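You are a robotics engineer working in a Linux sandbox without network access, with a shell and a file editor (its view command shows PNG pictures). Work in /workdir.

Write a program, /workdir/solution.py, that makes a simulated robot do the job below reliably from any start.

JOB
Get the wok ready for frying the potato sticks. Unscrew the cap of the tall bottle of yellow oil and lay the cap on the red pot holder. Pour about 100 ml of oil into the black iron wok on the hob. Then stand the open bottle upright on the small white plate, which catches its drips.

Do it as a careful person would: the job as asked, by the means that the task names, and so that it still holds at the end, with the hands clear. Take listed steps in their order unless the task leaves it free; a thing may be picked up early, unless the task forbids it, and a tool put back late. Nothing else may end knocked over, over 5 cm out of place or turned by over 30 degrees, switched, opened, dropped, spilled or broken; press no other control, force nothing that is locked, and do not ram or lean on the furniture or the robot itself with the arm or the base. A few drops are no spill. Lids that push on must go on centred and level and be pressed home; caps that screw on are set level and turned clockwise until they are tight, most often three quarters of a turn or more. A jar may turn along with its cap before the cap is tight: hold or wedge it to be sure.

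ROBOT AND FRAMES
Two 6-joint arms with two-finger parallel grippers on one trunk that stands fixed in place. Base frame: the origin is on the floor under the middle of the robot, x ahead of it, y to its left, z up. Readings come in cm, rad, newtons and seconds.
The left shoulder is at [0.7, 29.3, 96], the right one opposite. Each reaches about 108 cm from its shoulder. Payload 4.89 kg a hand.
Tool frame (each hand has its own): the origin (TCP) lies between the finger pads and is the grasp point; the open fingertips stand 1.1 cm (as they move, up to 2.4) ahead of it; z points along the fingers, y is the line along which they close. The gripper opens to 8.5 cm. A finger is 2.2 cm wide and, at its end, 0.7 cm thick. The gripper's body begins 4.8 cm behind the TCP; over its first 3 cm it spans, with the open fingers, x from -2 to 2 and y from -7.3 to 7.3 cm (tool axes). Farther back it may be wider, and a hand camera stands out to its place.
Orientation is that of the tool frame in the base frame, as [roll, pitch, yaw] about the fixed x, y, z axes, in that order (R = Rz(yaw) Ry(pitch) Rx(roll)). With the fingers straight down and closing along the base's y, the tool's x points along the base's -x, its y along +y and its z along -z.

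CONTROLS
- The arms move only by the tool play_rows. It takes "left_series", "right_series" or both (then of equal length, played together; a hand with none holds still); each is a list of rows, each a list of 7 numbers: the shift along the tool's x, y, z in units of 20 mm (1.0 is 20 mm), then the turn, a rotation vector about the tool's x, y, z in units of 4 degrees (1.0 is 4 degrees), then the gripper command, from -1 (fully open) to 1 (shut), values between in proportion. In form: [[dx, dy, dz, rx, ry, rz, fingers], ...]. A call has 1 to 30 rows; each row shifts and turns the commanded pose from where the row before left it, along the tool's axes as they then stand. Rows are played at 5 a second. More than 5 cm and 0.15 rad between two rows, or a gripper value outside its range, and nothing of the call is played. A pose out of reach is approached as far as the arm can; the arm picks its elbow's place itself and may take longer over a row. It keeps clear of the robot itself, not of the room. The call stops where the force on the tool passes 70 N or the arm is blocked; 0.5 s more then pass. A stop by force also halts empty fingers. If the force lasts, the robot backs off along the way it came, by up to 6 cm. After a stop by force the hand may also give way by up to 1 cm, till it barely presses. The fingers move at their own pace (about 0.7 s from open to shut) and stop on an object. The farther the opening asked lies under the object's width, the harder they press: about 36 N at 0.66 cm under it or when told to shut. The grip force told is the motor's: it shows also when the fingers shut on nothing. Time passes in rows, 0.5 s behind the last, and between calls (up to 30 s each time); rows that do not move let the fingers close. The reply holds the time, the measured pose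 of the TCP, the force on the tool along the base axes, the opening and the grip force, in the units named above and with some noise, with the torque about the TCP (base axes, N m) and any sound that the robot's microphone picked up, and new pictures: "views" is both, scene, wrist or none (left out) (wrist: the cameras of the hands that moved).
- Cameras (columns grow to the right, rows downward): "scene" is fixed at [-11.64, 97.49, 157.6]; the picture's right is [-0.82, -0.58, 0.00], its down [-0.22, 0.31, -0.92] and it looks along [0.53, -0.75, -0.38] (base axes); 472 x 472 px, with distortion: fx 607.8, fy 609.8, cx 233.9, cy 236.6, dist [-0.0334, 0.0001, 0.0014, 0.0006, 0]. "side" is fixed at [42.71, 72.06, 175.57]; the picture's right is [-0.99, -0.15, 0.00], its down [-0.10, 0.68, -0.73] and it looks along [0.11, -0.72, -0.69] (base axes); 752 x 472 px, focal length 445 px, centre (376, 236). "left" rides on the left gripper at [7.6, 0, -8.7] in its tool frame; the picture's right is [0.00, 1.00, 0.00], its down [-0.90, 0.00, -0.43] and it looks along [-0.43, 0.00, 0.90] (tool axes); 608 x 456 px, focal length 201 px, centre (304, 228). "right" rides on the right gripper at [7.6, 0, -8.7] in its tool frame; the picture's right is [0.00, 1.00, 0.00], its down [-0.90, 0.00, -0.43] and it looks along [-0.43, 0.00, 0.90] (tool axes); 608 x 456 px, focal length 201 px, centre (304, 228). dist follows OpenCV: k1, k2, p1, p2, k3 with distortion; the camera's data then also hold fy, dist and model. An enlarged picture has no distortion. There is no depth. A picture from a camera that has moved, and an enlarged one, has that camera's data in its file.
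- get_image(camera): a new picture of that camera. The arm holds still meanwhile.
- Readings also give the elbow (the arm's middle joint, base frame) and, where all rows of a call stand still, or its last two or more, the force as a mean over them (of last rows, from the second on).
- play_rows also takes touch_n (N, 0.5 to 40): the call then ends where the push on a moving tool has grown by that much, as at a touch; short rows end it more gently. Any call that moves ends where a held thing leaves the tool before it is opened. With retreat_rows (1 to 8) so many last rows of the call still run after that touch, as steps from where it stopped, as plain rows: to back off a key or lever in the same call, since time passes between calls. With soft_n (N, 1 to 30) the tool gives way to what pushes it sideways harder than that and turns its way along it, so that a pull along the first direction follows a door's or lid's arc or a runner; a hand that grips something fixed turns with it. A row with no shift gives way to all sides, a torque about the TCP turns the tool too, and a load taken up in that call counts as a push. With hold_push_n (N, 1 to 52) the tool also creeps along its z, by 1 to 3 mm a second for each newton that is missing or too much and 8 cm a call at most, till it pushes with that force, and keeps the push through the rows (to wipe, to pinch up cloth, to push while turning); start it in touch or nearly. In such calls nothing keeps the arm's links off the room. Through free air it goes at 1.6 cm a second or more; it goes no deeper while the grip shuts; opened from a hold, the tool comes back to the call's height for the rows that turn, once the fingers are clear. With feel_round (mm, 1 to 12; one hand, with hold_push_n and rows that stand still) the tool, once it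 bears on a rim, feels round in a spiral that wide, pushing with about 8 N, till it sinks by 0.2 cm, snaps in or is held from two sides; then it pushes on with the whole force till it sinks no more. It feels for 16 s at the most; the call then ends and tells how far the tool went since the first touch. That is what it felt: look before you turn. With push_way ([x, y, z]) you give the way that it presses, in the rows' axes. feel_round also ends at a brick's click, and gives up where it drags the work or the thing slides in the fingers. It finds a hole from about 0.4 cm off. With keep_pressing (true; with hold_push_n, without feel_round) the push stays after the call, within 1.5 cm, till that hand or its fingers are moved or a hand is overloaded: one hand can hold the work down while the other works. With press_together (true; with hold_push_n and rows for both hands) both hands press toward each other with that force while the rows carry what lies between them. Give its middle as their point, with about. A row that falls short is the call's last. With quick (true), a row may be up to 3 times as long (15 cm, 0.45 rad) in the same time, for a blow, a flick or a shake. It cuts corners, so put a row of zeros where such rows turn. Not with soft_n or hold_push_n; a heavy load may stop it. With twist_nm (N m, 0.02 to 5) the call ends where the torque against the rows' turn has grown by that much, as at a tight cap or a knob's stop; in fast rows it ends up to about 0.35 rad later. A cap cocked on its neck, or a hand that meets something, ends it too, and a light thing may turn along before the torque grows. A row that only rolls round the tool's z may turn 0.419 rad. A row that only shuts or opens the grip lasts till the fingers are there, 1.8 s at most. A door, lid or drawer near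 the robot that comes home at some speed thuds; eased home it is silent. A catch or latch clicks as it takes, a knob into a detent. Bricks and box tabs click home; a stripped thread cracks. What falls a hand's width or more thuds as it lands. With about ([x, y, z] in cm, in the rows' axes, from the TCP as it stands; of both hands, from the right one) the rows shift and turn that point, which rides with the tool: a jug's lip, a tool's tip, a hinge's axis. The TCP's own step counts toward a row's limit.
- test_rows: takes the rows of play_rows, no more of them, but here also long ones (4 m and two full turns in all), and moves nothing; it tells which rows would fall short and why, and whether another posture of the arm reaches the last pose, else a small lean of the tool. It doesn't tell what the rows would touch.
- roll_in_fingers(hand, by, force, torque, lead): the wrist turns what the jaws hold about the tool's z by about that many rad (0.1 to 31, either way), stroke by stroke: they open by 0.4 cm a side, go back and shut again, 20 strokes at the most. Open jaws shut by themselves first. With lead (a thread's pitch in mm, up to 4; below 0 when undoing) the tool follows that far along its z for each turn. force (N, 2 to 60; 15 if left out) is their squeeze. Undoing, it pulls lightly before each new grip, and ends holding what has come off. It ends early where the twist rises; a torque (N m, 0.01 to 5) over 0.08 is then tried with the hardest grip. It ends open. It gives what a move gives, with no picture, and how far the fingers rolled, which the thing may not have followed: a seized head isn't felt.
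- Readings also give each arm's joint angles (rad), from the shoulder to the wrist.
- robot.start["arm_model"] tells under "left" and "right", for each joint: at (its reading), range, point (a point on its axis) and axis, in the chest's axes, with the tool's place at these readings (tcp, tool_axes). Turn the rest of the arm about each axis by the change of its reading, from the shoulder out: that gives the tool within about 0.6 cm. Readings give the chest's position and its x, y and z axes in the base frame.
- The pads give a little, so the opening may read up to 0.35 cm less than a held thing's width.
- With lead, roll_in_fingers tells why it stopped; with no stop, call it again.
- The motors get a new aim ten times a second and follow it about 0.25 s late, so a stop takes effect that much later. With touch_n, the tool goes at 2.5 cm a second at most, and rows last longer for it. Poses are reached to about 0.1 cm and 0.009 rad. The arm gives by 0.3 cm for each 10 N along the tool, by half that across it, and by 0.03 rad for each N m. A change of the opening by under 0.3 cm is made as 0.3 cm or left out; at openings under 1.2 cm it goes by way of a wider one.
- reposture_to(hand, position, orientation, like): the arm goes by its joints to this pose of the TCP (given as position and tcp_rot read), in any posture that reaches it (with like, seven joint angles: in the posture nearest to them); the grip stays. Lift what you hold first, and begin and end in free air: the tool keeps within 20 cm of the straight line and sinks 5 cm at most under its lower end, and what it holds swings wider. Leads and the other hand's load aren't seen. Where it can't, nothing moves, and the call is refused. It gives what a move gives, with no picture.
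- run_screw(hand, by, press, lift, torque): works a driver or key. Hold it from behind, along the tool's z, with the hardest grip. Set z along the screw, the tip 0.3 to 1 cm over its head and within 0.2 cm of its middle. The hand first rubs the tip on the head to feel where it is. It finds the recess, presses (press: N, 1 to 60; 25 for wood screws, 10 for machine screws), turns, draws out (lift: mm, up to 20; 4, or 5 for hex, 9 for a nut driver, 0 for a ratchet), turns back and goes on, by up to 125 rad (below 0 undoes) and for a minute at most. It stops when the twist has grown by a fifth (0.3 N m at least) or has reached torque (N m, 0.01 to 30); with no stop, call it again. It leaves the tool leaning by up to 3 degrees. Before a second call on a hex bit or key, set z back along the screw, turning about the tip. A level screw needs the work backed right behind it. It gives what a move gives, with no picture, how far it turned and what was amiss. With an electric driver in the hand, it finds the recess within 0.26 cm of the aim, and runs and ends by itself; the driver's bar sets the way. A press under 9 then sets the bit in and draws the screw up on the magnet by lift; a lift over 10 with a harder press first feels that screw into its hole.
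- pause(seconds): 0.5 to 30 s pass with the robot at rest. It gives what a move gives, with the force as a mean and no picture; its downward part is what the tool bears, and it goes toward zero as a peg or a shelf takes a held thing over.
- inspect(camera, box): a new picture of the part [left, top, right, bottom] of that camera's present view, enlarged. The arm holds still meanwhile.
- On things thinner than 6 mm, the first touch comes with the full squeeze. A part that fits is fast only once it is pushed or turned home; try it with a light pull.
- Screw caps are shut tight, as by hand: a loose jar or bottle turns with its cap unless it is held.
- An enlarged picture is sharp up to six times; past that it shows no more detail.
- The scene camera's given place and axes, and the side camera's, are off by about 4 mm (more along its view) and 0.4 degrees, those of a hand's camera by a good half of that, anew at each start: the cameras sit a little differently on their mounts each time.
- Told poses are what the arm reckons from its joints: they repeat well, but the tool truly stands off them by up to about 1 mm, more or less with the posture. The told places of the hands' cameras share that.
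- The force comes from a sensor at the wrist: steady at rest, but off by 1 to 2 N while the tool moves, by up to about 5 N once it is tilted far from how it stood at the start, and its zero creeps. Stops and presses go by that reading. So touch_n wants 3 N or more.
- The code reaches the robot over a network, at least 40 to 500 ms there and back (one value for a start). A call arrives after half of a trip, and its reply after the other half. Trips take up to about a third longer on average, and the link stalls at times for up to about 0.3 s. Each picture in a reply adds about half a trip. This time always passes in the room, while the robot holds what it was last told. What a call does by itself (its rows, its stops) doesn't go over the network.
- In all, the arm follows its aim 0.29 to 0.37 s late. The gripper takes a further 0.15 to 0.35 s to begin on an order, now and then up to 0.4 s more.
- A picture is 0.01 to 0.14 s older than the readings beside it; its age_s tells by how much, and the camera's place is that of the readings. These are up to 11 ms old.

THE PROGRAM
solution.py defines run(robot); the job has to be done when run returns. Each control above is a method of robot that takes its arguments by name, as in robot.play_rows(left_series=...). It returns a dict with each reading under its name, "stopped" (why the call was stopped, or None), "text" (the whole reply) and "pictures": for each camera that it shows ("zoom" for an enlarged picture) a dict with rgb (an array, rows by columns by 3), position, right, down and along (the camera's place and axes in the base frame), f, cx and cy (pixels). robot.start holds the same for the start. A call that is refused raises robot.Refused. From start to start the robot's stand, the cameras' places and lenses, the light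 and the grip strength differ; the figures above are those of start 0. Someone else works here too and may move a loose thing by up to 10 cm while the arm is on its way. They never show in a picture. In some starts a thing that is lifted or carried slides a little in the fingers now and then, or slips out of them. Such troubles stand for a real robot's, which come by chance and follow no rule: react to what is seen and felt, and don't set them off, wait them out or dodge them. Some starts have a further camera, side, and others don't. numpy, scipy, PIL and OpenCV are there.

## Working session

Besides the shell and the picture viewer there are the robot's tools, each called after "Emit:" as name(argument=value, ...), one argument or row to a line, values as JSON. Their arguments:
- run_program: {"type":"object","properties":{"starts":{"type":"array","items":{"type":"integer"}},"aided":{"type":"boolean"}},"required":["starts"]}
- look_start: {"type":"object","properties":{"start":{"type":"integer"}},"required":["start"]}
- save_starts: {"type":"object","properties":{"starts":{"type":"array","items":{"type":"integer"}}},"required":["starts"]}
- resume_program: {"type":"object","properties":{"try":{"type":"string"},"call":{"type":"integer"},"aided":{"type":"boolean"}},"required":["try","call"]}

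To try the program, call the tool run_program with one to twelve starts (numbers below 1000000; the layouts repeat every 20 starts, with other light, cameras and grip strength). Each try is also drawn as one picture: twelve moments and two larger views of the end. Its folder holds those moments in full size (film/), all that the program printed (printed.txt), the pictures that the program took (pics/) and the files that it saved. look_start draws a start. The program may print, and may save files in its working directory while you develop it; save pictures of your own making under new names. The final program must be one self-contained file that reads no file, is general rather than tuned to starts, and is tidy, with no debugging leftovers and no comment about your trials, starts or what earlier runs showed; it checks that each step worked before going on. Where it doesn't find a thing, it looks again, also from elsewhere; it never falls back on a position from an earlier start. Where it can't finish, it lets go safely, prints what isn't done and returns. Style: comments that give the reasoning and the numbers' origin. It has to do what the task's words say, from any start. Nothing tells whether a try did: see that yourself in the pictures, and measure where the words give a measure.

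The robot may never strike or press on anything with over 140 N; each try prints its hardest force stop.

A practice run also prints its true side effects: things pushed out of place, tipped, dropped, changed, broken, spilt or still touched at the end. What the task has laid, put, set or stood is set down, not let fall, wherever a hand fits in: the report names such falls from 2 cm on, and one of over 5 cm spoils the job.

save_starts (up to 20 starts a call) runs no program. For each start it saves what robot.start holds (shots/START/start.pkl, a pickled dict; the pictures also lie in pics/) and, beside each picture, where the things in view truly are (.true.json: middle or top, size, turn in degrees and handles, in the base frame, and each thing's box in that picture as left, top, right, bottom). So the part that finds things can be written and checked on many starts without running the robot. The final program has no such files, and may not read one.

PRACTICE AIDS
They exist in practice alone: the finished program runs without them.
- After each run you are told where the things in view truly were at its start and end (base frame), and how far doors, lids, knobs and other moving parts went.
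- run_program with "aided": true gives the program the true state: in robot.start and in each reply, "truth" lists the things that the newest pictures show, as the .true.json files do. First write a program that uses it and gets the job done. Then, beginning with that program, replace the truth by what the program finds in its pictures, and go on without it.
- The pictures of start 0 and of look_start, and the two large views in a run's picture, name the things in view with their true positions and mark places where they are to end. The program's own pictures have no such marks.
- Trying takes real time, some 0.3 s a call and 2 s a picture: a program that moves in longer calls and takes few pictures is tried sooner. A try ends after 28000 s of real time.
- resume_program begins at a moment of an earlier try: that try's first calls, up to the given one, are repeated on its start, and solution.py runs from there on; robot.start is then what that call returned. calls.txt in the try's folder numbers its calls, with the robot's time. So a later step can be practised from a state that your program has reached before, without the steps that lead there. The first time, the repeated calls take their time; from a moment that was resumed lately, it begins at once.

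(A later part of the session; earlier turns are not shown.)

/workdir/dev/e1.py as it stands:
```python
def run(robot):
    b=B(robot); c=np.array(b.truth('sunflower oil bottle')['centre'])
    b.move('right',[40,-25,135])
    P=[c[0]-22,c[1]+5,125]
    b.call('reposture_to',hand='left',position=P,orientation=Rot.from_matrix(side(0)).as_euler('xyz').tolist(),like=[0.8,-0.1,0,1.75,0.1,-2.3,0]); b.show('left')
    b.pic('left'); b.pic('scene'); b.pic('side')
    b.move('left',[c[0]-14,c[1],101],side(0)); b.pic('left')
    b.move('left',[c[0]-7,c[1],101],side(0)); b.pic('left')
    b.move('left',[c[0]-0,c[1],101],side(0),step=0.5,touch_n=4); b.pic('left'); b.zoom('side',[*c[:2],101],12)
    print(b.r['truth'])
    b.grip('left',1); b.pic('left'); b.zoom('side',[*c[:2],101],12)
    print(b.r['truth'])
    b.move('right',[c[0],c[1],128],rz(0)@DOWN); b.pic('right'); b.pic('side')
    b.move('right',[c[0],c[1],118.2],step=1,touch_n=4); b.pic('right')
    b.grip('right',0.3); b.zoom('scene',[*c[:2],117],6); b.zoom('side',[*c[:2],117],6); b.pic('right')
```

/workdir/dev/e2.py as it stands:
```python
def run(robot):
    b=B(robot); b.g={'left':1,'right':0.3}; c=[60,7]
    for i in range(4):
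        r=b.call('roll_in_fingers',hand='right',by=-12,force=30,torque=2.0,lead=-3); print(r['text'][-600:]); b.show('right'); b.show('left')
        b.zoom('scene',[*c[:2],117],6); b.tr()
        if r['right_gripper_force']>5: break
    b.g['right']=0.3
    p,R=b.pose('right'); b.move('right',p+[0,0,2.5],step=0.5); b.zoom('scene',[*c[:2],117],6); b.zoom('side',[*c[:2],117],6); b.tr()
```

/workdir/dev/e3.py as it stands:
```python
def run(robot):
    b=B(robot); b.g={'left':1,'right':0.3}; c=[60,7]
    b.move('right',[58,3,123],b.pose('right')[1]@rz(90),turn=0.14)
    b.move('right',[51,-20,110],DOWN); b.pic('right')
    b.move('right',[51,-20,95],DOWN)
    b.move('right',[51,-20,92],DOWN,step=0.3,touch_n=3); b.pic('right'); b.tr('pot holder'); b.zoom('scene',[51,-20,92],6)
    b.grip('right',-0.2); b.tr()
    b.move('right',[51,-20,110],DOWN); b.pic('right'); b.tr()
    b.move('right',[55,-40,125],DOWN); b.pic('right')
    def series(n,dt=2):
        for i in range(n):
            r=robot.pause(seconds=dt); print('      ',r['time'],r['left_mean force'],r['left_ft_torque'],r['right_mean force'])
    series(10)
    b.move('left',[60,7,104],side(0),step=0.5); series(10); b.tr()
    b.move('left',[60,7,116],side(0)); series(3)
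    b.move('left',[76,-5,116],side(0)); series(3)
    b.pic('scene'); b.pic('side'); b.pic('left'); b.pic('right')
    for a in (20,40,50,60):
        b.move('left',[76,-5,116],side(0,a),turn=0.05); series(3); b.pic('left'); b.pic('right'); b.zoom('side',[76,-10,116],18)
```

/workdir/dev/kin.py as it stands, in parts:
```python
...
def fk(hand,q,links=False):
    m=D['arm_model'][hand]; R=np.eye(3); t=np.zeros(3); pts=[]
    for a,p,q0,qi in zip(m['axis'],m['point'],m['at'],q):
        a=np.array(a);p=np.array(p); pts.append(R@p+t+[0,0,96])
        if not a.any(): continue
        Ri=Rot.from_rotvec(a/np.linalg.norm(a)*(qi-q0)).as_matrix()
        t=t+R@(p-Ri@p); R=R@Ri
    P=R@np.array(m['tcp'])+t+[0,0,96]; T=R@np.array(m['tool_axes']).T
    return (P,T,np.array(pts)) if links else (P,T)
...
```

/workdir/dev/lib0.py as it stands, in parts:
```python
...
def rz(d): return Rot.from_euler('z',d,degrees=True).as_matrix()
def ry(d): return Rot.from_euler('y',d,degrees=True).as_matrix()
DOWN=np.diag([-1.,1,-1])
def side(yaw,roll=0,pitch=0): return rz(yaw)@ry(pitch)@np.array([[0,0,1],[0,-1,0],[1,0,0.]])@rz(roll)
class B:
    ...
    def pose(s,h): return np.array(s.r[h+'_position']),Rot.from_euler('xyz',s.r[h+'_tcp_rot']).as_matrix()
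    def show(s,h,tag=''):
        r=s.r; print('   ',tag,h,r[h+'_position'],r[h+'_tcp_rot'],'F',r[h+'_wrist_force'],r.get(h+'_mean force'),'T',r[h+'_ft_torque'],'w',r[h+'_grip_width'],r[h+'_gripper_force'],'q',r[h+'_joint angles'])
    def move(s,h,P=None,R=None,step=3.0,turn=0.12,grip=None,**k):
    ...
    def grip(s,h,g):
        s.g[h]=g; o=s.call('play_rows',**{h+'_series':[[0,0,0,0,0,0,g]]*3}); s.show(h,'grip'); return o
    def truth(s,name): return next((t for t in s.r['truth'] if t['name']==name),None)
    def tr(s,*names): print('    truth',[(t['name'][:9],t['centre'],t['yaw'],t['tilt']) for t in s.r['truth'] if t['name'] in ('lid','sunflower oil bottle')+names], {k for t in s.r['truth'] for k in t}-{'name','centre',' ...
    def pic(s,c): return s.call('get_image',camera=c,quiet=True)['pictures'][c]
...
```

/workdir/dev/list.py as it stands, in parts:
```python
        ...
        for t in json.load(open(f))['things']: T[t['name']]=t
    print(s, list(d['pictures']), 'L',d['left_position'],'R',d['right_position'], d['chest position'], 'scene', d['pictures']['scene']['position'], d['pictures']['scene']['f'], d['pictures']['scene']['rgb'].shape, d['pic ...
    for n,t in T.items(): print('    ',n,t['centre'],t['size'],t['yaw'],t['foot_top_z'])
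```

View /workdir/dev/v.png

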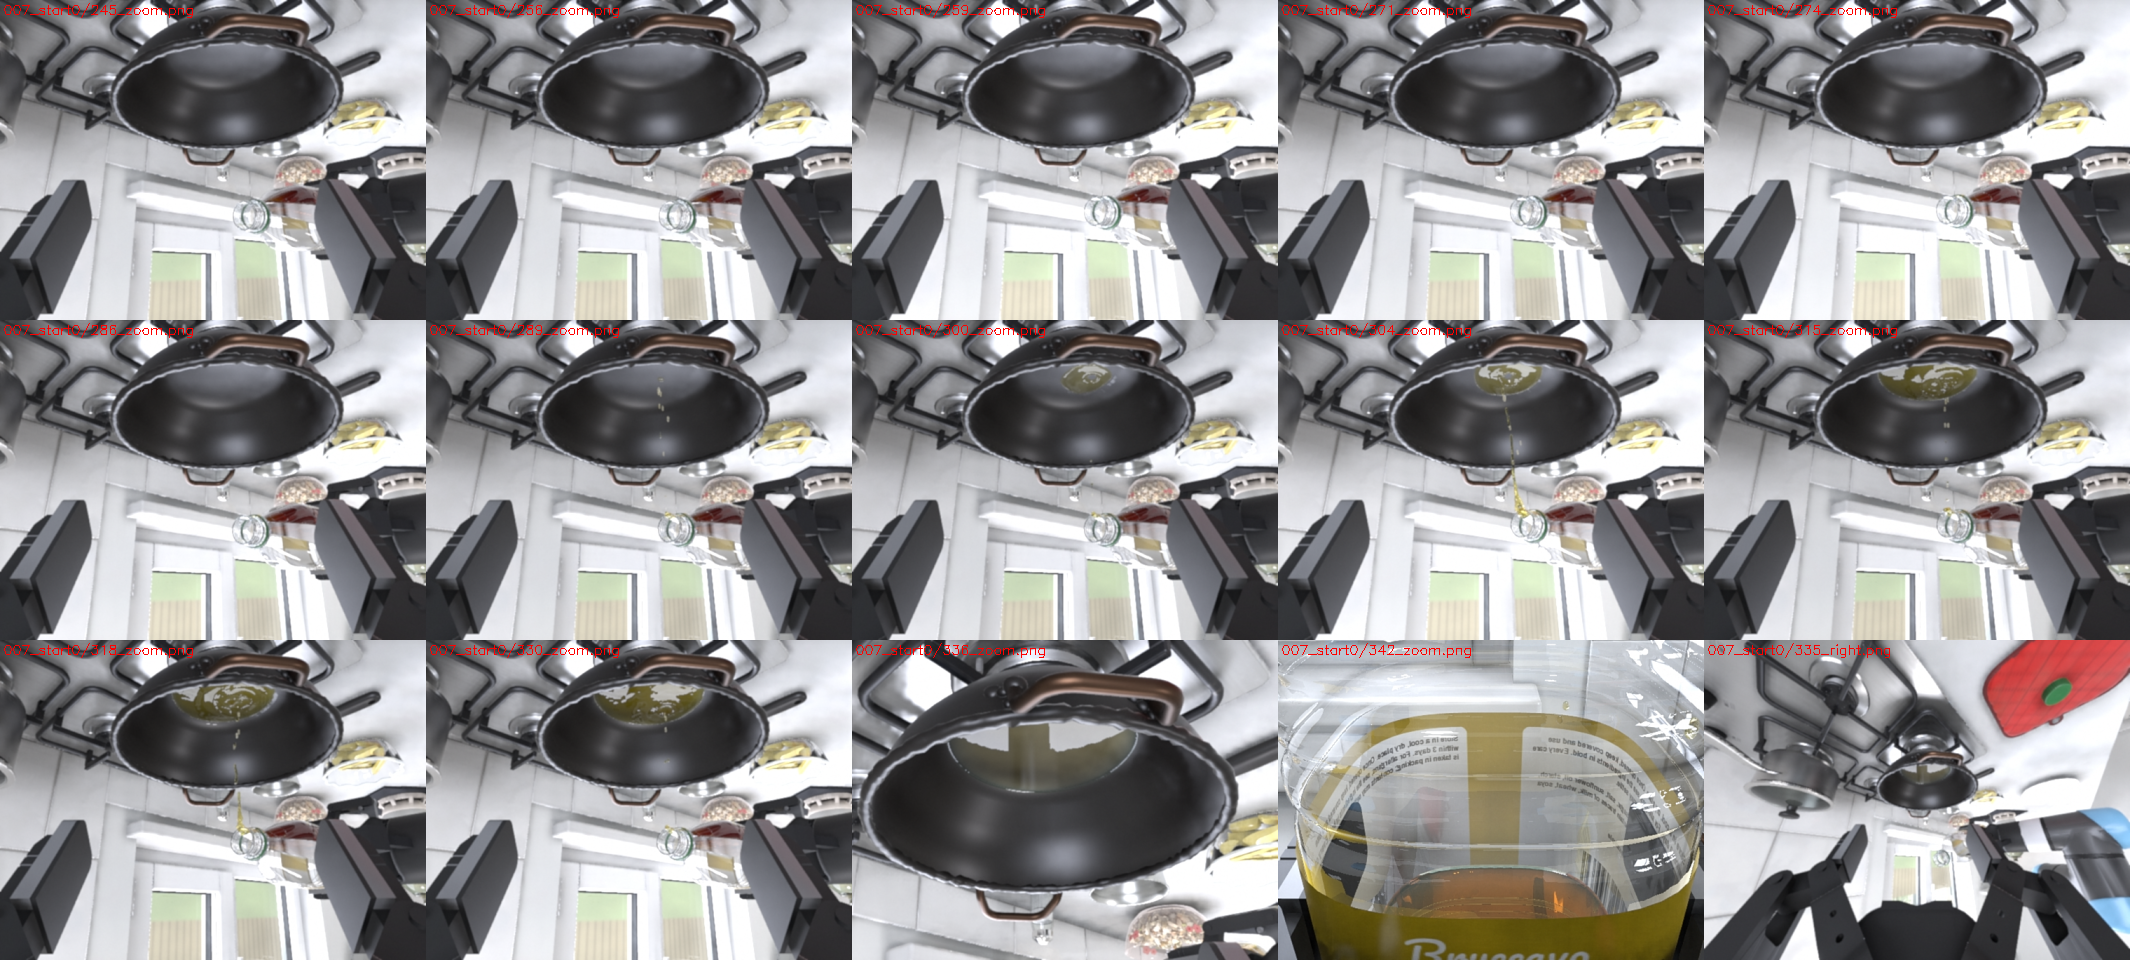

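```bash
cd /workdir; df -h . | tail -1; cat > dev/geo.py <<'E'
import json, cv2, numpy as np
def load(f):
    c=json.load(open(f[:-4]+'.json')); c={k:(np.array(v) if isinstance(v,list) else v) for k,v in c.items()}; c['rgb']=cv2.imread(f)[:,:,::-1].copy(); return c
def proj(c,P):
    d=np.asarray(P,float)-c['position']; z=d@c['along']; x=d@c['right']/z; y=d@c['down']/z
    if 'dist' in c:
        k1,k2,p1,p2,k3=c['dist']; r2=x*x+y*y; g=1+k1*r2+k2*r2**2+k3*r2**3
        x,y=x*g+2*p1*x*y+p2*(r2+2*x*x),y*g+p1*(r2+2*y*y)+2*p2*x*y
    return np.stack([c['cx']+c['f']*x,c['cy']+c.get('fy',c['f'])*y],-1)
def rect(c,ctr,z,half,n=500):
    g=np.linspace(-half,half,n); X,Y=np.meshgrid(-g,-g,indexing='ij')
    uv=proj(c,np.stack([ctr[0]+X,ctr[1]+Y,np.full_like(X,z)],-1)).astype(np.float32)-0.5
    return cv2.remap(c['rgb'],uv[...,0],uv[...,1],cv2.INTER_CUBIC)
def elev(c,ctr,z0,z1,half,ppc=30,dx=0):
    a=np.array([*ctr,0])-c['position']; a[2]=0; a/=np.linalg.norm(a); s=np.array([a[1],-a[0],0])
    zz=np.arange(z1,z0,-1/ppc); uu=np.arange(-half,half,1/ppc)
    P=np.array([*ctr,0])+dx*a+uu[None,:,None]*s+zz[:,None,None]*[0,0,1]
    uv=proj(c,P).astype(np.float32)-0.5
    im=cv2.remap(c['rgb'],uv[...,0],uv[...,1],cv2.INTER_CUBIC)
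    for z in range(int(z0)+1,int(z1)):
        y=int((z1-z)*ppc); cv2.line(im,(0,y),(14,y),(255,0,0),1); cv2.putText(im,str(z),(16,y+4),0,0.35,(255,0,0),1)
    return im
E
python3 - <<'E'
import sys; sys.path.insert(0,'dev')
from geo import *
a=load('runs/003_start0/pics/008_left.png'); b=load('runs/003_start0/pics/010_left.png')
ims=[elev(a,(60,7),89,119,6),elev(a,(60,7),89,119,6,dx=-3.9),elev(b,(60,7),89,119,6,dx=-3.9),elev(b,(60,7),89,119,6,dx=3.9)]
z=load('runs/002_start0/pics/004_zoom.png'); l=load('runs/002_start0/pics/005_zoom.png')
r=[rect(z,(60,7),103.3,6,450),rect(l,(60,7),103.3,6,450)]
for im in r:
    t=np.linspace(0,2*np.pi,200); n=3.6; p=3.9*np.stack([np.sign(np.cos(t))*abs(np.cos(t))**(2/n),np.sign(np.sin(t))*abs(np.sin(t))**(2/n)],-1)
    for q in p[::3]: cv2.circle(im,tuple(int(v) for v in (225+q*450/12)),1,(0,0,255),-1)
cv2.imwrite('dev/v.png',np.hstack(ims+[np.vstack(r)])[:,:,::-1])
E
```

```text
/dev/vda        252G  1.6G   80G   2% /
```

View /workdir/dev/v.png

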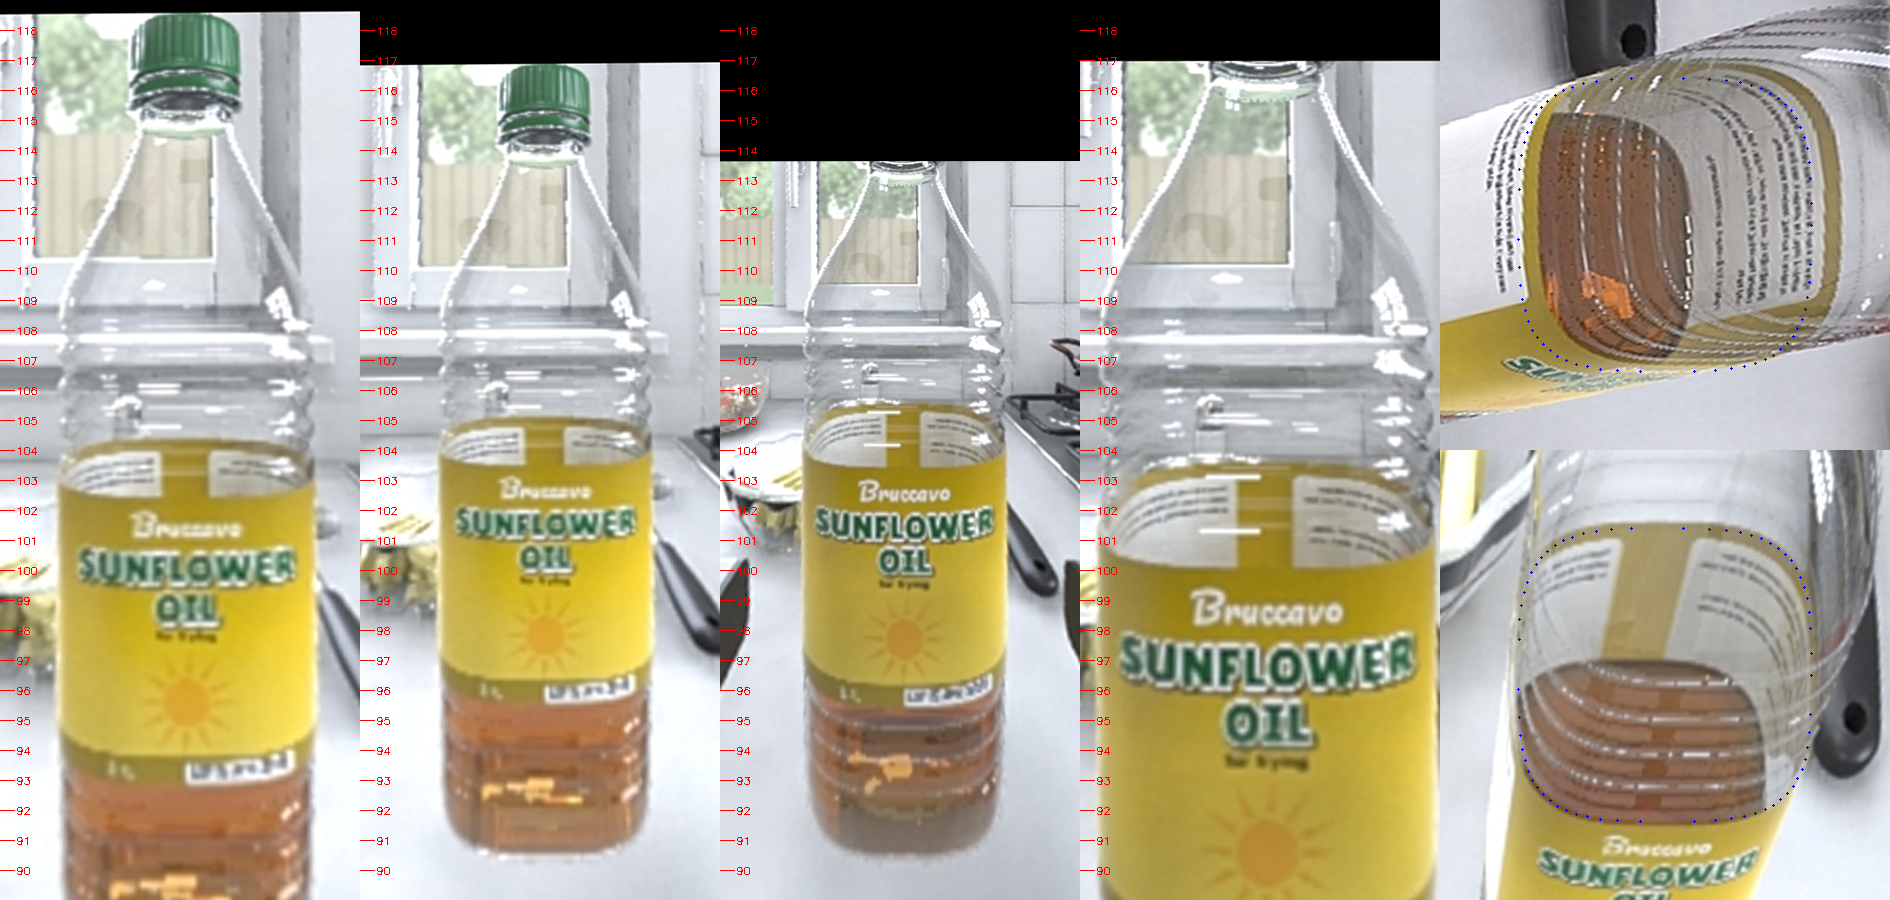

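```bash
cd /workdir; cat > dev/e6.py <<'E'
class A(B):
    def __init__(s,robot):
        B.__init__(s,robot); s.T={}; s.k=0; s.note(robot.start); s.fixed=[c for c in('scene','side') if c in robot.start['pictures']]
    def note(s,r,name=''):
        for t in r.get('truth',[]):
            o=s.T.get(t['name'])
            if 'potato' in t['name']: continue
            if o and np.linalg.norm(np.subtract(o['centre'],t['centre']))>0.5 and (t['name'] not in s.held): print('  !!MOVED',name,s.n,r.get('time'),t['name'],o['centre'],o['yaw'],'->',t['centre'],t['yaw'],t['tilt'],'L',s.r['left_position'],'R',s.r['right_position'])
            s.T[t['name']]=t
    held=()
    def call(s,name,quiet=False,**k):
        r=B.call(s,name,quiet=quiet,**k); s.note(r,name); return r
    def snap(s,tag,*cams,box=None):
        out=[]
        for c in cams:
            p=s.call('inspect',quiet=True,camera=c,box=box)['pictures']['zoom'] if box else s.pic(c)
            out.append(dict(p,name=c))
        s.k+=1; pickle.dump(dict(views=out,truth=dict(s.T),r={k:v for k,v in s.r.items() if k not in('pictures','truth','arm_model')}),open(f'snap_{s.k:02d}_{tag}.pkl','wb'))
    def at(s,n): return np.array(s.T[n]['centre'])
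    def fz(s,h='left',t=0.5): return s.call('pause',seconds=t,quiet=True)[h+'_mean force'][2]
    def inhand(s,tag):
        p,R=s.pose('left'); t=s.T['sunflower oil bottle']; print('  INHAND',tag,R.T@(np.array(t['centre'])-p),t['tilt'],t['yaw'],s.r['left_grip_width'])
def run(robot):
    b=A(robot); BO='sunflower oil bottle'; H=11.5
    watch=ry(-40)@DOWN
    b.move('right',[42,-22,128],watch)
    b.call('reposture_to',hand='left',position=[40,18,126],orientation=Rot.from_matrix(side(0,0,45)).as_euler('xyz').tolist(),like=[0.6,-0.2,0,1.75,-0.7,-2.1,0]); b.show('left')
    b.snap('survey','left','right',*b.fixed)
    for i in range(4):
        c=b.at(BO); b.move('left',[c[0]-16,c[1],90+H],side(0)); b.snap('pre','left','right')
        if np.linalg.norm(b.at(BO)-c)>0.3: continue
        b.move('left',[c[0]-7.5,c[1],90+H],side(0),step=2); b.snap('near','left')
        if np.linalg.norm(b.at(BO)-c)>0.3: continue
        break
    b.move('left',[c[0],c[1],90+H],side(0),step=0.5,touch_n=4); f0=b.fz()
    b.grip('left',1); b.snap('gripped','left'); b.snap('level','left',box=[184,150,424,330]); b.inhand('grip'); b.held=(BO,'lid')
    b.move('left',[c[0],c[1],90+H+4],side(0),step=1); print('  WEIGHT',f0-b.fz()); b.inhand('lift')
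    h=b.at('pot holder'); d=(h-c)[:2]/np.linalg.norm((h-c)[:2]); s=c[:2].copy()
    while np.linalg.norm(s-[6,-42])>70.5: s+=d*0.5
    b.move('left',[*s,90+H+4],side(0),step=1.5); b.move('left',[*s,90+H-0.6],side(0),step=0.4,touch_n=4); b.inhand('down')
    b.move('right',[s[0]-6,s[1]-8,125],DOWN); l=b.at('lid')
    b.move('right',[*l[:2],122],DOWN,grip=-0.5); b.snap('overcap','right')
    b.move('right',[*l[:2],l[2]+1.5],DOWN,step=0.5,touch_n=4); b.snap('oncap','right')
    b.grip('right',0.3)
    r=b.call('roll_in_fingers',hand='right',by=-12,force=30,torque=2.0,lead=-3); b.show('right'); b.inhand('unscrewed')
    p,R=b.pose('right'); b.move('right',p+[0,0,3],step=0.7); b.snap('capoff','right',*b.fixed[:1])
    q=b.r['right_joint angles']; tw=np.degrees(q[0]-q[6])
    b.move('right',p+[-4,-8,4],R@rz(tw/2),turn=0.14); h=b.at('pot holder')
    b.move('right',[h[0],h[1],108],DOWN,turn=0.14); b.snap('overholder','right'); h=b.at('pot holder')
    b.move('right',[h[0],h[1],95],DOWN); b.snap('lowholder','right')
    b.move('right',[h[0],h[1],92],DOWN,step=0.3,touch_n=3); b.grip('right',-0.3); b.held=(BO,)
    b.move('right',[h[0],h[1],108],DOWN,grip=-1); b.snap('laid','right')
    b.move('right',[45,-48,125],rz(35)@watch); b.snap('wok','right',*b.fixed[:1])
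    b.move('left',[*s,114],side(0),step=1.5); b.inhand('up'); w=b.at('iron wok'); P=[w[0],w[1]+18.5,114]
    b.move('left',P,side(0),step=2); b.inhand('atwok'); b.snap('atwok','right','left'); b.snap('level0','left',box=[184,150,424,330])
    f=[b.fz() for i in range(2)]
    b.move('left',P,side(0,70),turn=0.08); 
    a=70
    while a<100:
        a+=2.5 if a<80 else 1.5
        b.move('left',P,side(0,a),turn=0.05); f1=b.fz(); b.fz(t=2); f2=b.fz(); print('  POUR',a,f1,f2)
        if f2-f1>0.13 and f2-f[-1]>0.4: break
    b.fz(t=4); b.snap('pouring','right','left'); b.inhand('pour')
    b.move('left',P,side(0),turn=0.1); print('  LOSS',b.fz()-f[-1]); b.inhand('back'); b.snap('level1','left',box=[184,150,424,330]); b.snap('poured','right','left')
    t=b.at('side plate'); b.move('left',[t[0],t[1]-18,114],side(0),step=2); b.snap('toplate','left',*b.fixed)
    b.move('right',[42,-22,128],watch); t=b.at('side plate')
    b.move('left',[t[0],t[1],108],side(0),step=2); b.snap('overplate','left','right',*b.fixed); t=b.at('side plate'); b.inhand('overplate')
    b.move('left',[t[0],t[1],104],side(0),step=2); b.move('left',[t[0],t[1],100],side(0),step=0.3,touch_n=3); b.inhand('set')
    b.grip('left',-1); b.held=(); p,R=b.pose('left'); b.move('left',p-[12,0,0],R,step=1); b.move('left',p+[-14,0,6],R); b.snap('end','left','right',*b.fixed)
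E
cat dev/lib0.py dev/e6.py > solution.py
```

```text
(no output)
```

Emit:
run_program(
  starts=[1,2,3,4],
  aided=true,
)

```text
start 1: the program ran to its end; ended at 184 s after 117 calls; force stops 0; side effects: none; picture: runs/008_start1/film.png
truly, at the start (base frame, cm): sunflower oil bottle middle [65.0, 2.0, 103.6], turned -90.0 degrees; iron wok middle [84.0, -28.5, 100.0], turned 38.0 degrees; side plate middle [61.0, 22.0, 91.0], turned -90.0 degrees; lid middle [65.0, 2.0, 116.7], turned -90.0 degrees; pot holder middle [56.0, -25.0, 90.6], turned 0.0 degrees
truly, at the end (base frame, cm): sunflower oil bottle middle [61.1, 22.0, 104.3], turned -89.0 degrees; iron wok middle [84.0, -28.5, 100.0], turned 38.0 degrees; side plate middle [61.0, 22.0, 91.0], turned -90.0 degrees; potato stick middle [79.0, 12.5, 93.3], turned 58.0 degrees; lid middle [56.0, -25.2, 91.9], turned 91.0 degrees; potato stick middle [81.1, 9.5, 92.9], turned -2.0 degrees; potato stick middle [81.9, 11.7, 92.3], turned -23.0 degrees; potato stick middle [80.6, 7.7, 92.2], turned -17.0 degrees; potato stick middle [81.9, 10.8, 92.0], turned -21.0 degrees; potato stick middle [82.6, 13.2, 92.0], turned -22.0 degrees; pot holder middle [56.0, -25.1, 90.6], turned 0.0 degrees; scalloped glass bowl middle [82.0, 10.5, 92.6], turned -90.0 degrees; potato stick middle [82.5, 9.5, 92.1], turned -19.0 degrees; potato stick middle [81.7, 6.5, 92.5], turned -5.0 degrees; potato stick middle [83.9, 13.8, 92.1], turned -26.0 degrees; potato stick middle [84.1, 11.7, 92.3], turned -21.0 degrees
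truly, parts that move: top drawer slides from 0 (shut) to 475 (open) mm: 0 at the start, 0 to 0 on the way, 0 at the end; right lid clamp turns from 0 (shut) to 115 (open) degrees: -0 at the start, -0 to -0 on the way, -0 at the end; front lid clamp turns from 0 (shut) to 115 (open) degrees: -0 at the start, -0 to -0 on the way, -0 at the end
527, -0.096, -2.161, -1.55]
  POUR 89.0 -4.94 -4.73
  INHAND pour [ 2.022 -0.073  0.2  ] 89 -69.0 7.59
94 play_rows t 161.2 {}
     left [84.03, -10.07, 114.06] [-1.284, -1.567, -1.855] F [-2.3, -1.7, -4.8] [-2.19, -1.64, -4.61] T [-0.02, -0.09, 0.26] w 7.56 36.8 q [0.59, 0.953, 0.0, 0.531, -0.086, -2.162, -0.005]
  LOSS 0.6699999999999999
  INHAND back [2.12  0.021 0.164] 0 -89.0 7.56
99 play_rows t 166.5 {}
     left [60.99, 3.96, 113.87] [-1.211, -1.566, -1.927] F [-2.1, -1.7, -4.8] [-2.36, -1.85, -4.7] T [-0.04, -0.08, 0.24] w 7.56 36.8 q [0.614, 0.243, 0.0, 1.677, 0.353, -2.189, -0.007]
103 play_rows t 169.7 {}
     right [42.02, -21.99, 127.99] [-3.138, 0.705, 3.142] F [-0.3, 0.3, -0.7] [0.05, 1.51, -2.47] T [-0.01, -0.1, -0.04] w 8.51 0.0 q [0.291, -0.518, 0.0, 1.904, 2.068, 1.763, 0.225]
104 play_rows t 172.7 {}
     left [61.04, 21.95, 107.96] [1.604, -1.566, 1.539] F [-1.9, -1.9, -4.6] [-2.36, -1.85, -4.7] T [-0.03, -0.08, 0.25] w 7.56 36.5 q [0.204, 0.021, 0.0, 2.101, 0.552, -1.777, 0.005]
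  INHAND overplate [ 2.04 -0.04  0.16] 0 -89.0 7.56
109 play_rows t 174.7 {}
     left [60.91, 21.98, 103.97] [-3.112, -1.567, -0.029] F [-2.6, -1.7, -4.7] [-2.36, -1.85, -4.7] T [-0.03, -0.07, 0.25] w 7.56 37.1 q [0.204, 0.08, 0.0, 2.159, 0.665, -1.775, 0.0]
110 play_rows t 177.0 {'stopped': "stopped in row 8 (left hand): the force on the tool changed by as much as was asked; the commanded pose now lies on the row's line, as far along as the tool got", 'stopped in row 8 (left hand)': "the force on the tool changed by as much as was asked; the commanded pose now lies on the row's line, as far along as the tool got"}
     left [61.01, 22.01, 102.26] [2.939, -1.567, 0.202] F [-2.2, -1.6, -4.3] [-2.36, -1.85, -4.7] T [-0.05, -0.05, 0.22] w 7.56 36.7 q [0.202, 0.113, 0.0, 2.18, 0.719, -1.775, 0.002]
  INHAND set [2.041 0.011 0.182] 0 -89.0 7.56
111 play_rows t 178.9 {}
    grip left [61.01, 22.01, 102.27] [3.035, -1.567, 0.109] F [-2.4, -1.4, 0.1] [-2.58, -1.47, -1.19] T [-0.03, -0.03, 0.2] w 8.51 0.0 q [0.202, 0.113, 0.0, 2.178, 0.717, -1.775, 0.002]
112 play_rows t 182.1 {}
     left [49.05, 22.05, 102.24] [3.018, -1.568, 0.126] F [-2.1, -1.7, -0.2] [-2.58, -1.47, -1.19] T [-0.01, -0.06, 0.24] w 8.51 0.1 q [0.305, -0.129, 0.0, 2.419, 0.716, -1.876, 0.002]
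113 play_rows t 183.4 {}
     left [46.89, 21.97, 108.26] [3.088, -1.566, 0.054] F [-2.3, -1.6, -0.4] [-2.58, -1.47, -1.19] T [-0.01, -0.11, 0.24] w 8.51 0.1 q [0.337, -0.293, 0.0, 2.349, 0.482, -1.908, 0.002]

start 2: the program ran to its end; ended at 215 s after 113 calls; force stops 0; side effects: none; picture: runs/008_start2/film.png
truly, at the start (base frame, cm): sunflower oil bottle middle [65.0, 7.0, 103.6], turned -90.0 degrees; iron wok middle [84.0, -23.5, 100.0], turned 38.0 degrees; side plate middle [61.0, 27.0, 91.0], turned -90.0 degrees; lid middle [65.0, 7.0, 116.7], turned -90.0 degrees
truly, at the end (base frame, cm): sunflower oil bottle middle [61.0, 27.1, 104.3], turned -86.0 degrees; iron wok middle [84.0, -23.5, 100.0], turned 38.0 degrees; side plate middle [61.0, 27.0, 91.0], turned -90.0 degrees; potato stick middle [79.0, 17.5, 93.3], turned 58.0 degrees; lid middle [56.1, -19.9, 92.0], turned 101.0 degrees; potato stick middle [81.1, 14.5, 92.9], turned -2.0 degrees; potato stick middle [81.9, 16.7, 92.3], turned -23.0 degrees; pot holder middle [56.0, -20.0, 90.6], turned 0.0 degrees; potato stick middle [80.6, 12.7, 92.2], turned -17.0 degrees; potato stick middle [81.9, 15.8, 92.0], turned -20.0 degrees; potato stick middle [82.6, 18.2, 92.0], turned -22.0 degrees; scalloped glass bowl middle [82.0, 15.5, 92.6], turned -90.0 degrees; potato stick middle [81.3, 13.7, 91.9], turned -15.0 degrees; potato stick middle [83.3, 20.3, 91.3], turned -15.0 degrees; potato stick middle [82.5, 14.5, 92.1], turned -19.0 degrees; potato stick middle [81.7, 11.5, 92.5], turned -5.0 degrees
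truly, parts that move: top drawer slides from 0 (shut) to 475 (open) mm: 0 at the start, 0 to 0 on the way, 0 at the end
, 0.56, 0.28] w 7.55 41.8 q [0.527, 0.81, 0.0, 0.796, 0.04, -2.093, -1.529]
  POUR 87.5 -1.67 -1.42
  INHAND pour [ 1.747  0.107 -0.011] 88 -41.0 7.55
90 play_rows t 184.3 {}
     left [83.97, -5.0, 114.01] [-2.382, -1.566, -0.754] F [2.2, -1.4, -2.2] [1.97, -2.14, -1.32] T [0.01, 0.43, 0.18] w 7.52 41.0 q [0.531, 0.82, 0.0, 0.775, 0.019, -2.107, -0.002]
  LOSS 0.23999999999999977
  INHAND back [ 1.69  -0.007  0.024] 0 -87.0 7.52
95 play_rows t 191.6 {}
     left [60.98, 9.01, 113.85] [1.546, -1.564, 1.597] F [2.6, -1.3, -1.1] [2.26, -1.26, -2.29] T [0.01, 0.57, 0.17] w 7.52 40.9 q [0.52, 0.154, 0.0, 1.785, 0.37, -2.091, 0.007]
99 play_rows t 196.3 {}
     right [42.04, -21.99, 128.14] [3.134, 0.7, 3.13] F [-1.2, -1.0, -1.5] [-1.4, -0.38, -0.62] T [0.15, -0.29, 0.06] w 8.51 0.1 q [0.286, -0.517, 0.0, 1.897, 2.059, 1.754, 0.23]
100 play_rows t 199.4 {}
     left [61.03, 27.02, 107.98] [2.946, -1.567, 0.194] F [2.1, -1.7, -1.7] [2.26, -1.26, -2.29] T [0.01, 0.5, 0.23] w 7.52 40.8 q [0.051, -0.045, 0.0, 2.162, 0.543, -1.62, 0.0]
  INHAND overplate [ 1.22   0.021 -0.035] 0 -86.0 7.52
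105 play_rows t 203.4 {}
     left [60.97, 26.98, 104.03] [2.892, -1.567, 0.248] F [2.0, -1.8, -0.9] [2.26, -1.26, -2.29] T [0.02, 0.63, 0.26] w 7.52 40.9 q [0.051, 0.019, 0.0, 2.222, 0.667, -1.62, 0.002]
106 play_rows t 205.2 {'stopped': "stopped in row 4 (left hand): the force on the tool changed by as much as was asked; the commanded pose now lies on the row's line, as far along as the tool got", 'stopped in row 4 (left hand)': "the force on the tool changed by as much as was asked; the commanded pose now lies on the row's line, as far along as the tool got"}
     left [61.03, 27.01, 103.46] [2.882, -1.566, 0.258] F [2.5, -2.0, -0.3] [2.26, -1.26, -2.29] T [-0.02, 0.58, 0.27] w 7.52 41.0 q [0.051, 0.03, 0.0, 2.229, 0.684, -1.62, 0.002]
  INHAND set [ 0.839 -0.089 -0.134] 0 -86.0 7.52
107 play_rows t 207.0 {}
    grip left [61.02, 27.02, 103.46] [2.842, -1.567, 0.3] F [2.2, -1.8, 4.4] [2.2, -1.86, 3.29] T [0.02, 0.65, 0.25] w 8.48 0.1 q [0.051, 0.031, 0.0, 2.229, 0.684, -1.62, 0.002]
108 play_rows t 210.5 {}
     left [48.98, 26.97, 103.42] [2.847, -1.567, 0.295] F [3.1, -1.1, 3.8] [2.2, -1.86, 3.29] T [0.03, 0.58, 0.16] w 8.48 0.1 q [0.084, -0.272, 0.0, 2.484, 0.635, -1.653, 0.002]
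109 play_rows t 212.1 {}
     left [46.99, 27.0, 109.46] [0.206, -1.565, 2.936] F [2.1, -1.5, 3.6] [2.2, -1.86, 3.29] T [0.02, 0.55, 0.19] w 8.48 0.1 q [0.091, -0.442, 0.0, 2.409, 0.401, -1.66, 0.0]

start 3: the program ran to its end; ended at 201 s after 121 calls; force stops 0; side effects: none; picture: runs/008_start3/film.png
truly, at the start (base frame, cm): sunflower oil bottle middle [60.0, 7.0, 103.6], turned -90.0 degrees; iron wok middle [79.0, -23.5, 100.0], turned 38.0 degrees; side plate middle [56.0, 27.0, 91.0], turned -90.0 degrees; lid middle [60.0, 7.0, 116.7], turned -90.0 degrees; pot holder middle [51.0, -20.0, 90.6], turned 0.0 degrees
truly, at the end (base frame, cm): sunflower oil bottle middle [56.0, 27.0, 104.3], turned -91.0 degrees; iron wok middle [79.0, -23.5, 100.0], turned 38.0 degrees; side plate middle [56.0, 27.0, 91.0], turned -90.0 degrees; potato stick middle [74.0, 17.5, 93.3], turned 58.0 degrees; lid middle [51.1, -19.9, 92.0], turned 89.0 degrees; pot holder middle [51.0, -20.0, 90.6], turned 0.0 degrees; potato stick middle [76.1, 14.5, 92.9], turned -2.0 degrees; potato stick middle [76.9, 16.7, 92.3], turned -23.0 degrees; potato stick middle [75.6, 12.7, 92.2], turned -17.0 degrees; potato stick middle [76.9, 15.8, 92.0], turned -21.0 degrees; potato stick middle [77.6, 18.2, 92.0], turned -22.0 degrees; scalloped glass bowl middle [77.0, 15.5, 92.6], turned -90.0 degrees; potato stick middle [76.3, 13.6, 91.9], turned -15.0 degrees; potato stick middle [78.3, 20.3, 91.3], turned -15.0 degrees; potato stick middle [77.5, 14.5, 92.1], turned -19.0 degrees; potato stick middle [76.7, 11.5, 92.5], turned -5.0 degrees
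.16, -1.62] T [0.04, 0.41, -0.61] w 7.56 40.0 q [0.567, 0.7, 0.0, 0.986, 0.113, -2.131, -1.58]
  POUR 90.5 -1.72 -1.36
  INHAND pour [ 2.17  -0.017  0.041] 91 152.0 7.56
98 play_rows t 175.3 {}
     left [78.94, -5.01, 114.07] [-1.194, -1.566, -1.951] F [1.1, 4.1, -1.3] [0.84, 4.1, -1.25] T [0.07, 0.4, -0.6] w 7.56 39.3 q [0.567, 0.7, 0.0, 0.986, 0.117, -2.136, -0.005]
  LOSS 0.73
  INHAND back [2.16  0.075 0.074] 0 -91.0 7.56
103 play_rows t 181.3 {}
     left [55.93, 8.9, 113.91] [3.02, -1.569, 0.127] F [1.3, 4.2, -1.2] [1.24, 4.26, -1.22] T [0.04, 0.41, -0.6] w 7.56 39.3 q [0.586, 0.08, 0.0, 1.868, 0.374, -2.162, 0.002]
107 play_rows t 185.1 {}
     right [42.03, -21.95, 128.07] [-3.141, 0.698, 3.136] F [-2.9, 0.3, -0.3] [-1.94, 0.88, 0.15] T [-0.02, -0.34, -0.01] w 8.52 0.0 q [0.291, -0.515, 0.0, 1.895, 2.058, 1.761, 0.23]
108 play_rows t 187.9 {}
     left [56.04, 26.99, 108.05] [-0.628, -1.571, -2.51] F [1.2, 3.3, -0.8] [1.24, 4.26, -1.22] T [0.05, 0.45, -0.48] w 7.56 38.8 q [0.063, -0.168, 0.0, 2.269, 0.529, -1.637, 0.002]
  INHAND overplate [ 2.05 -0.01  0.06] 0 -91.0 7.56
113 play_rows t 190.8 {}
     left [55.96, 27.04, 104.01] [2.599, -1.569, 0.538] F [0.7, 4.3, -0.9] [1.24, 4.26, -1.22] T [0.05, 0.44, -0.61] w 7.56 39.2 q [0.054, -0.099, 0.0, 2.339, 0.665, -1.62, 0.002]
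114 play_rows t 193.2 {'stopped': "stopped in row 8 (left hand): the force on the tool changed by as much as was asked; the commanded pose now lies on the row's line, as far along as the tool got", 'stopped in row 8 (left hand)': "the force on the tool changed by as much as was asked; the commanded pose now lies on the row's line, as far along as the tool got"}
     left [56.0, 27.02, 102.15] [2.703, -1.569, 0.433] F [1.2, 4.1, -0.2] [1.24, 4.26, -1.22] T [0.07, 0.48, -0.61] w 7.56 39.1 q [0.056, -0.061, 0.0, 2.363, 0.731, -1.621, 0.002]
  INHAND set [2.15  0.021 0.097] 0 -91.0 7.56
115 play_rows t 195.1 {}
    grip left [56.0, 27.02, 102.15] [2.766, -1.569, 0.37] F [0.9, 4.2, 3.2] [0.96, 4.09, 2.57] T [0.07, 0.46, -0.62] w 8.52 0.0 q [0.056, -0.061, 0.0, 2.363, 0.73, -1.621, 0.002]
116 play_rows t 198.3 {}
     left [43.97, 26.93, 102.12] [2.799, -1.569, 0.337] F [1.1, 4.6, 2.8] [0.96, 4.09, 2.57] T [0.07, 0.4, -0.65] w 8.52 0.1 q [0.105, -0.398, 0.0, 2.595, 0.625, -1.67, 0.002]
117 play_rows t 199.7 {}
     left [41.98, 27.05, 108.19] [2.86, -1.567, 0.274] F [1.4, 4.4, 2.7] [0.96, 4.09, 2.57] T [0.05, 0.39, -0.64] w 8.52 0.0 q [0.113, -0.588, 0.0, 2.499, 0.337, -1.679, 0.002]

start 4: the program ran to its end; ended at 201 s after 121 calls; force stops 0; side effects: none; picture: runs/008_start4/film.png
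truly, at the start (base frame, cm): sunflower oil bottle middle [65.0, 2.0, 103.6], turned -90.0 degrees; iron wok middle [84.0, -28.5, 100.0], turned 38.0 degrees; side plate middle [61.0, 22.0, 91.0], turned -90.0 degrees; lid middle [65.0, 2.0, 116.7], turned -90.0 degrees
truly, at the end (base frame, cm): sunflower oil bottle middle [61.1, 22.1, 104.3], turned -90.0 degrees; iron wok middle [84.0, -28.5, 100.0], turned 38.0 degrees; side plate middle [61.0, 22.0, 91.0], turned -90.0 degrees; potato stick middle [79.0, 12.5, 93.3], turned 58.0 degrees; lid middle [56.1, -25.0, 92.0], turned 89.0 degrees; potato stick middle [81.1, 9.5, 92.9], turned -2.0 degrees; potato stick middle [81.9, 11.7, 92.3], turned -23.0 degrees; scalloped glass bowl middle [82.0, 10.5, 92.6], turned -90.0 degrees; pot holder middle [56.0, -25.0, 90.6], turned 0.0 degrees; potato stick middle [82.5, 9.5, 92.1], turned -19.0 degrees; potato stick middle [81.7, 6.5, 92.5], turned -5.0 degrees; potato stick middle [83.9, 13.8, 92.1], turned -26.0 degrees; potato stick middle [84.1, 11.7, 92.3], turned -21.0 degrees; right lid clamp middle [85.1, 41.8, 107.8], turned to -0.0 degrees (shut 0.0, open 115.0); front lid clamp middle [78.0, 54.2, 107.8], turned to -0.0 degrees (shut 0.0, open 115.0)
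truly, parts that move: right lid clamp turns from 0 (shut) to 115 (open) degrees: -0 at the start, -0 to -0 on the way, -0 at the end; top drawer slides from 0 (shut) to 475 (open) mm: 0 at the start, 0 to 0 on the way, 0 at the end; second drawer slides from 0 (shut) to 475 (open) mm: 0 at the start, 0 to 0 on the way, 0 at the end; front lid clamp turns from 0 (shut) to 115 (open) degrees: -0 at the start, -0 to -0 on the way, -0 at the end
.29] w 7.56 44.3 q [0.588, 0.951, 0.0, 0.529, -0.094, -2.157, -1.578]
  POUR 90.5 -9.02 -8.74
  INHAND pour [ 1.999 -0.079  0.194] 91 144.0 7.56
98 play_rows t 175.9 {}
     left [84.0, -10.01, 114.02] [-0.614, -1.566, -2.525] F [0.9, 0.8, -8.1] [0.4, 1.47, -8.59] T [0.0, -0.59, -0.16] w 7.52 44.6 q [0.588, 0.948, 0.0, 0.543, -0.075, -2.161, -0.005]
  LOSS 0.9699999999999989
  INHAND back [ 2.16  -0.006  0.109] 0 -91.0 7.52
103 play_rows t 181.7 {}
     left [61.01, 3.96, 113.97] [-2.859, -1.567, -0.281] F [0.8, 0.7, -7.7] [0.57, 0.8, -8.22] T [0.0, -0.51, -0.12] w 7.52 43.3 q [0.614, 0.244, 0.0, 1.67, 0.34, -2.187, 0.002]
107 play_rows t 185.2 {}
     right [41.82, -22.06, 128.06] [3.142, 0.7, -3.138] F [1.6, -0.2, 0.1] [1.28, 0.27, 0.45] T [-0.02, 0.18, 0.05] w 8.51 0.0 q [0.286, -0.524, 0.0, 1.902, 2.059, 1.752, 0.218]
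108 play_rows t 188.2 {}
     left [60.97, 21.97, 107.84] [0.995, -1.565, 2.147] F [1.2, -0.1, -7.6] [0.57, 0.8, -8.22] T [0.02, -0.52, -0.03] w 7.52 43.6 q [0.202, 0.021, 0.0, 2.108, 0.56, -1.775, 0.005]
  INHAND overplate [ 2.06  -0.02   0.137] 0 -90.0 7.52
113 play_rows t 190.7 {}
     left [60.97, 22.03, 104.01] [-3.042, -1.569, -0.1] F [0.5, 1.0, -7.7] [0.57, 0.8, -8.22] T [0.0, -0.52, -0.16] w 7.52 44.2 q [0.201, 0.08, 0.0, 2.159, 0.665, -1.773, 0.0]
114 play_rows t 193.2 {'stopped': "stopped in row 9 (left hand): the force on the tool changed by as much as was asked; the commanded pose now lies on the row's line, as far along as the tool got", 'stopped in row 9 (left hand)': "the force on the tool changed by as much as was asked; the commanded pose now lies on the row's line, as far along as the tool got"}
     left [61.03, 22.05, 102.19] [3.126, -1.569, 0.016] F [0.3, 0.2, -6.7] [0.57, 0.8, -8.22] T [0.0, -0.48, -0.1] w 7.52 43.5 q [0.201, 0.115, 0.0, 2.18, 0.723, -1.773, 0.0]
  INHAND set [ 2.11  -0.05   0.166] 0 -90.0 7.52
115 play_rows t 195.0 {}
    grip left [61.02, 22.05, 102.2] [-3.109, -1.567, -0.033] F [0.5, 1.1, -3.5] [0.34, 0.97, -4.47] T [0.0, -0.48, -0.18] w 8.48 0.0 q [0.201, 0.115, 0.0, 2.18, 0.721, -1.773, 0.0]
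116 play_rows t 198.2 {}
     left [49.01, 22.0, 102.17] [-3.074, -1.567, -0.068] F [0.8, 0.5, -3.8] [0.34, 0.97, -4.47] T [0.0, -0.52, -0.1] w 8.48 0.1 q [0.307, -0.127, 0.0, 2.421, 0.719, -1.878, 0.0]
117 play_rows t 199.7 {}
     left [46.96, 22.15, 108.23] [-3.074, -1.567, -0.068] F [0.6, 1.0, -4.3] [0.34, 0.97, -4.47] T [-0.01, -0.6, -0.21] w 8.48 0.1 q [0.328, -0.295, 0.0, 2.353, 0.483, -1.899, 0.002]
```

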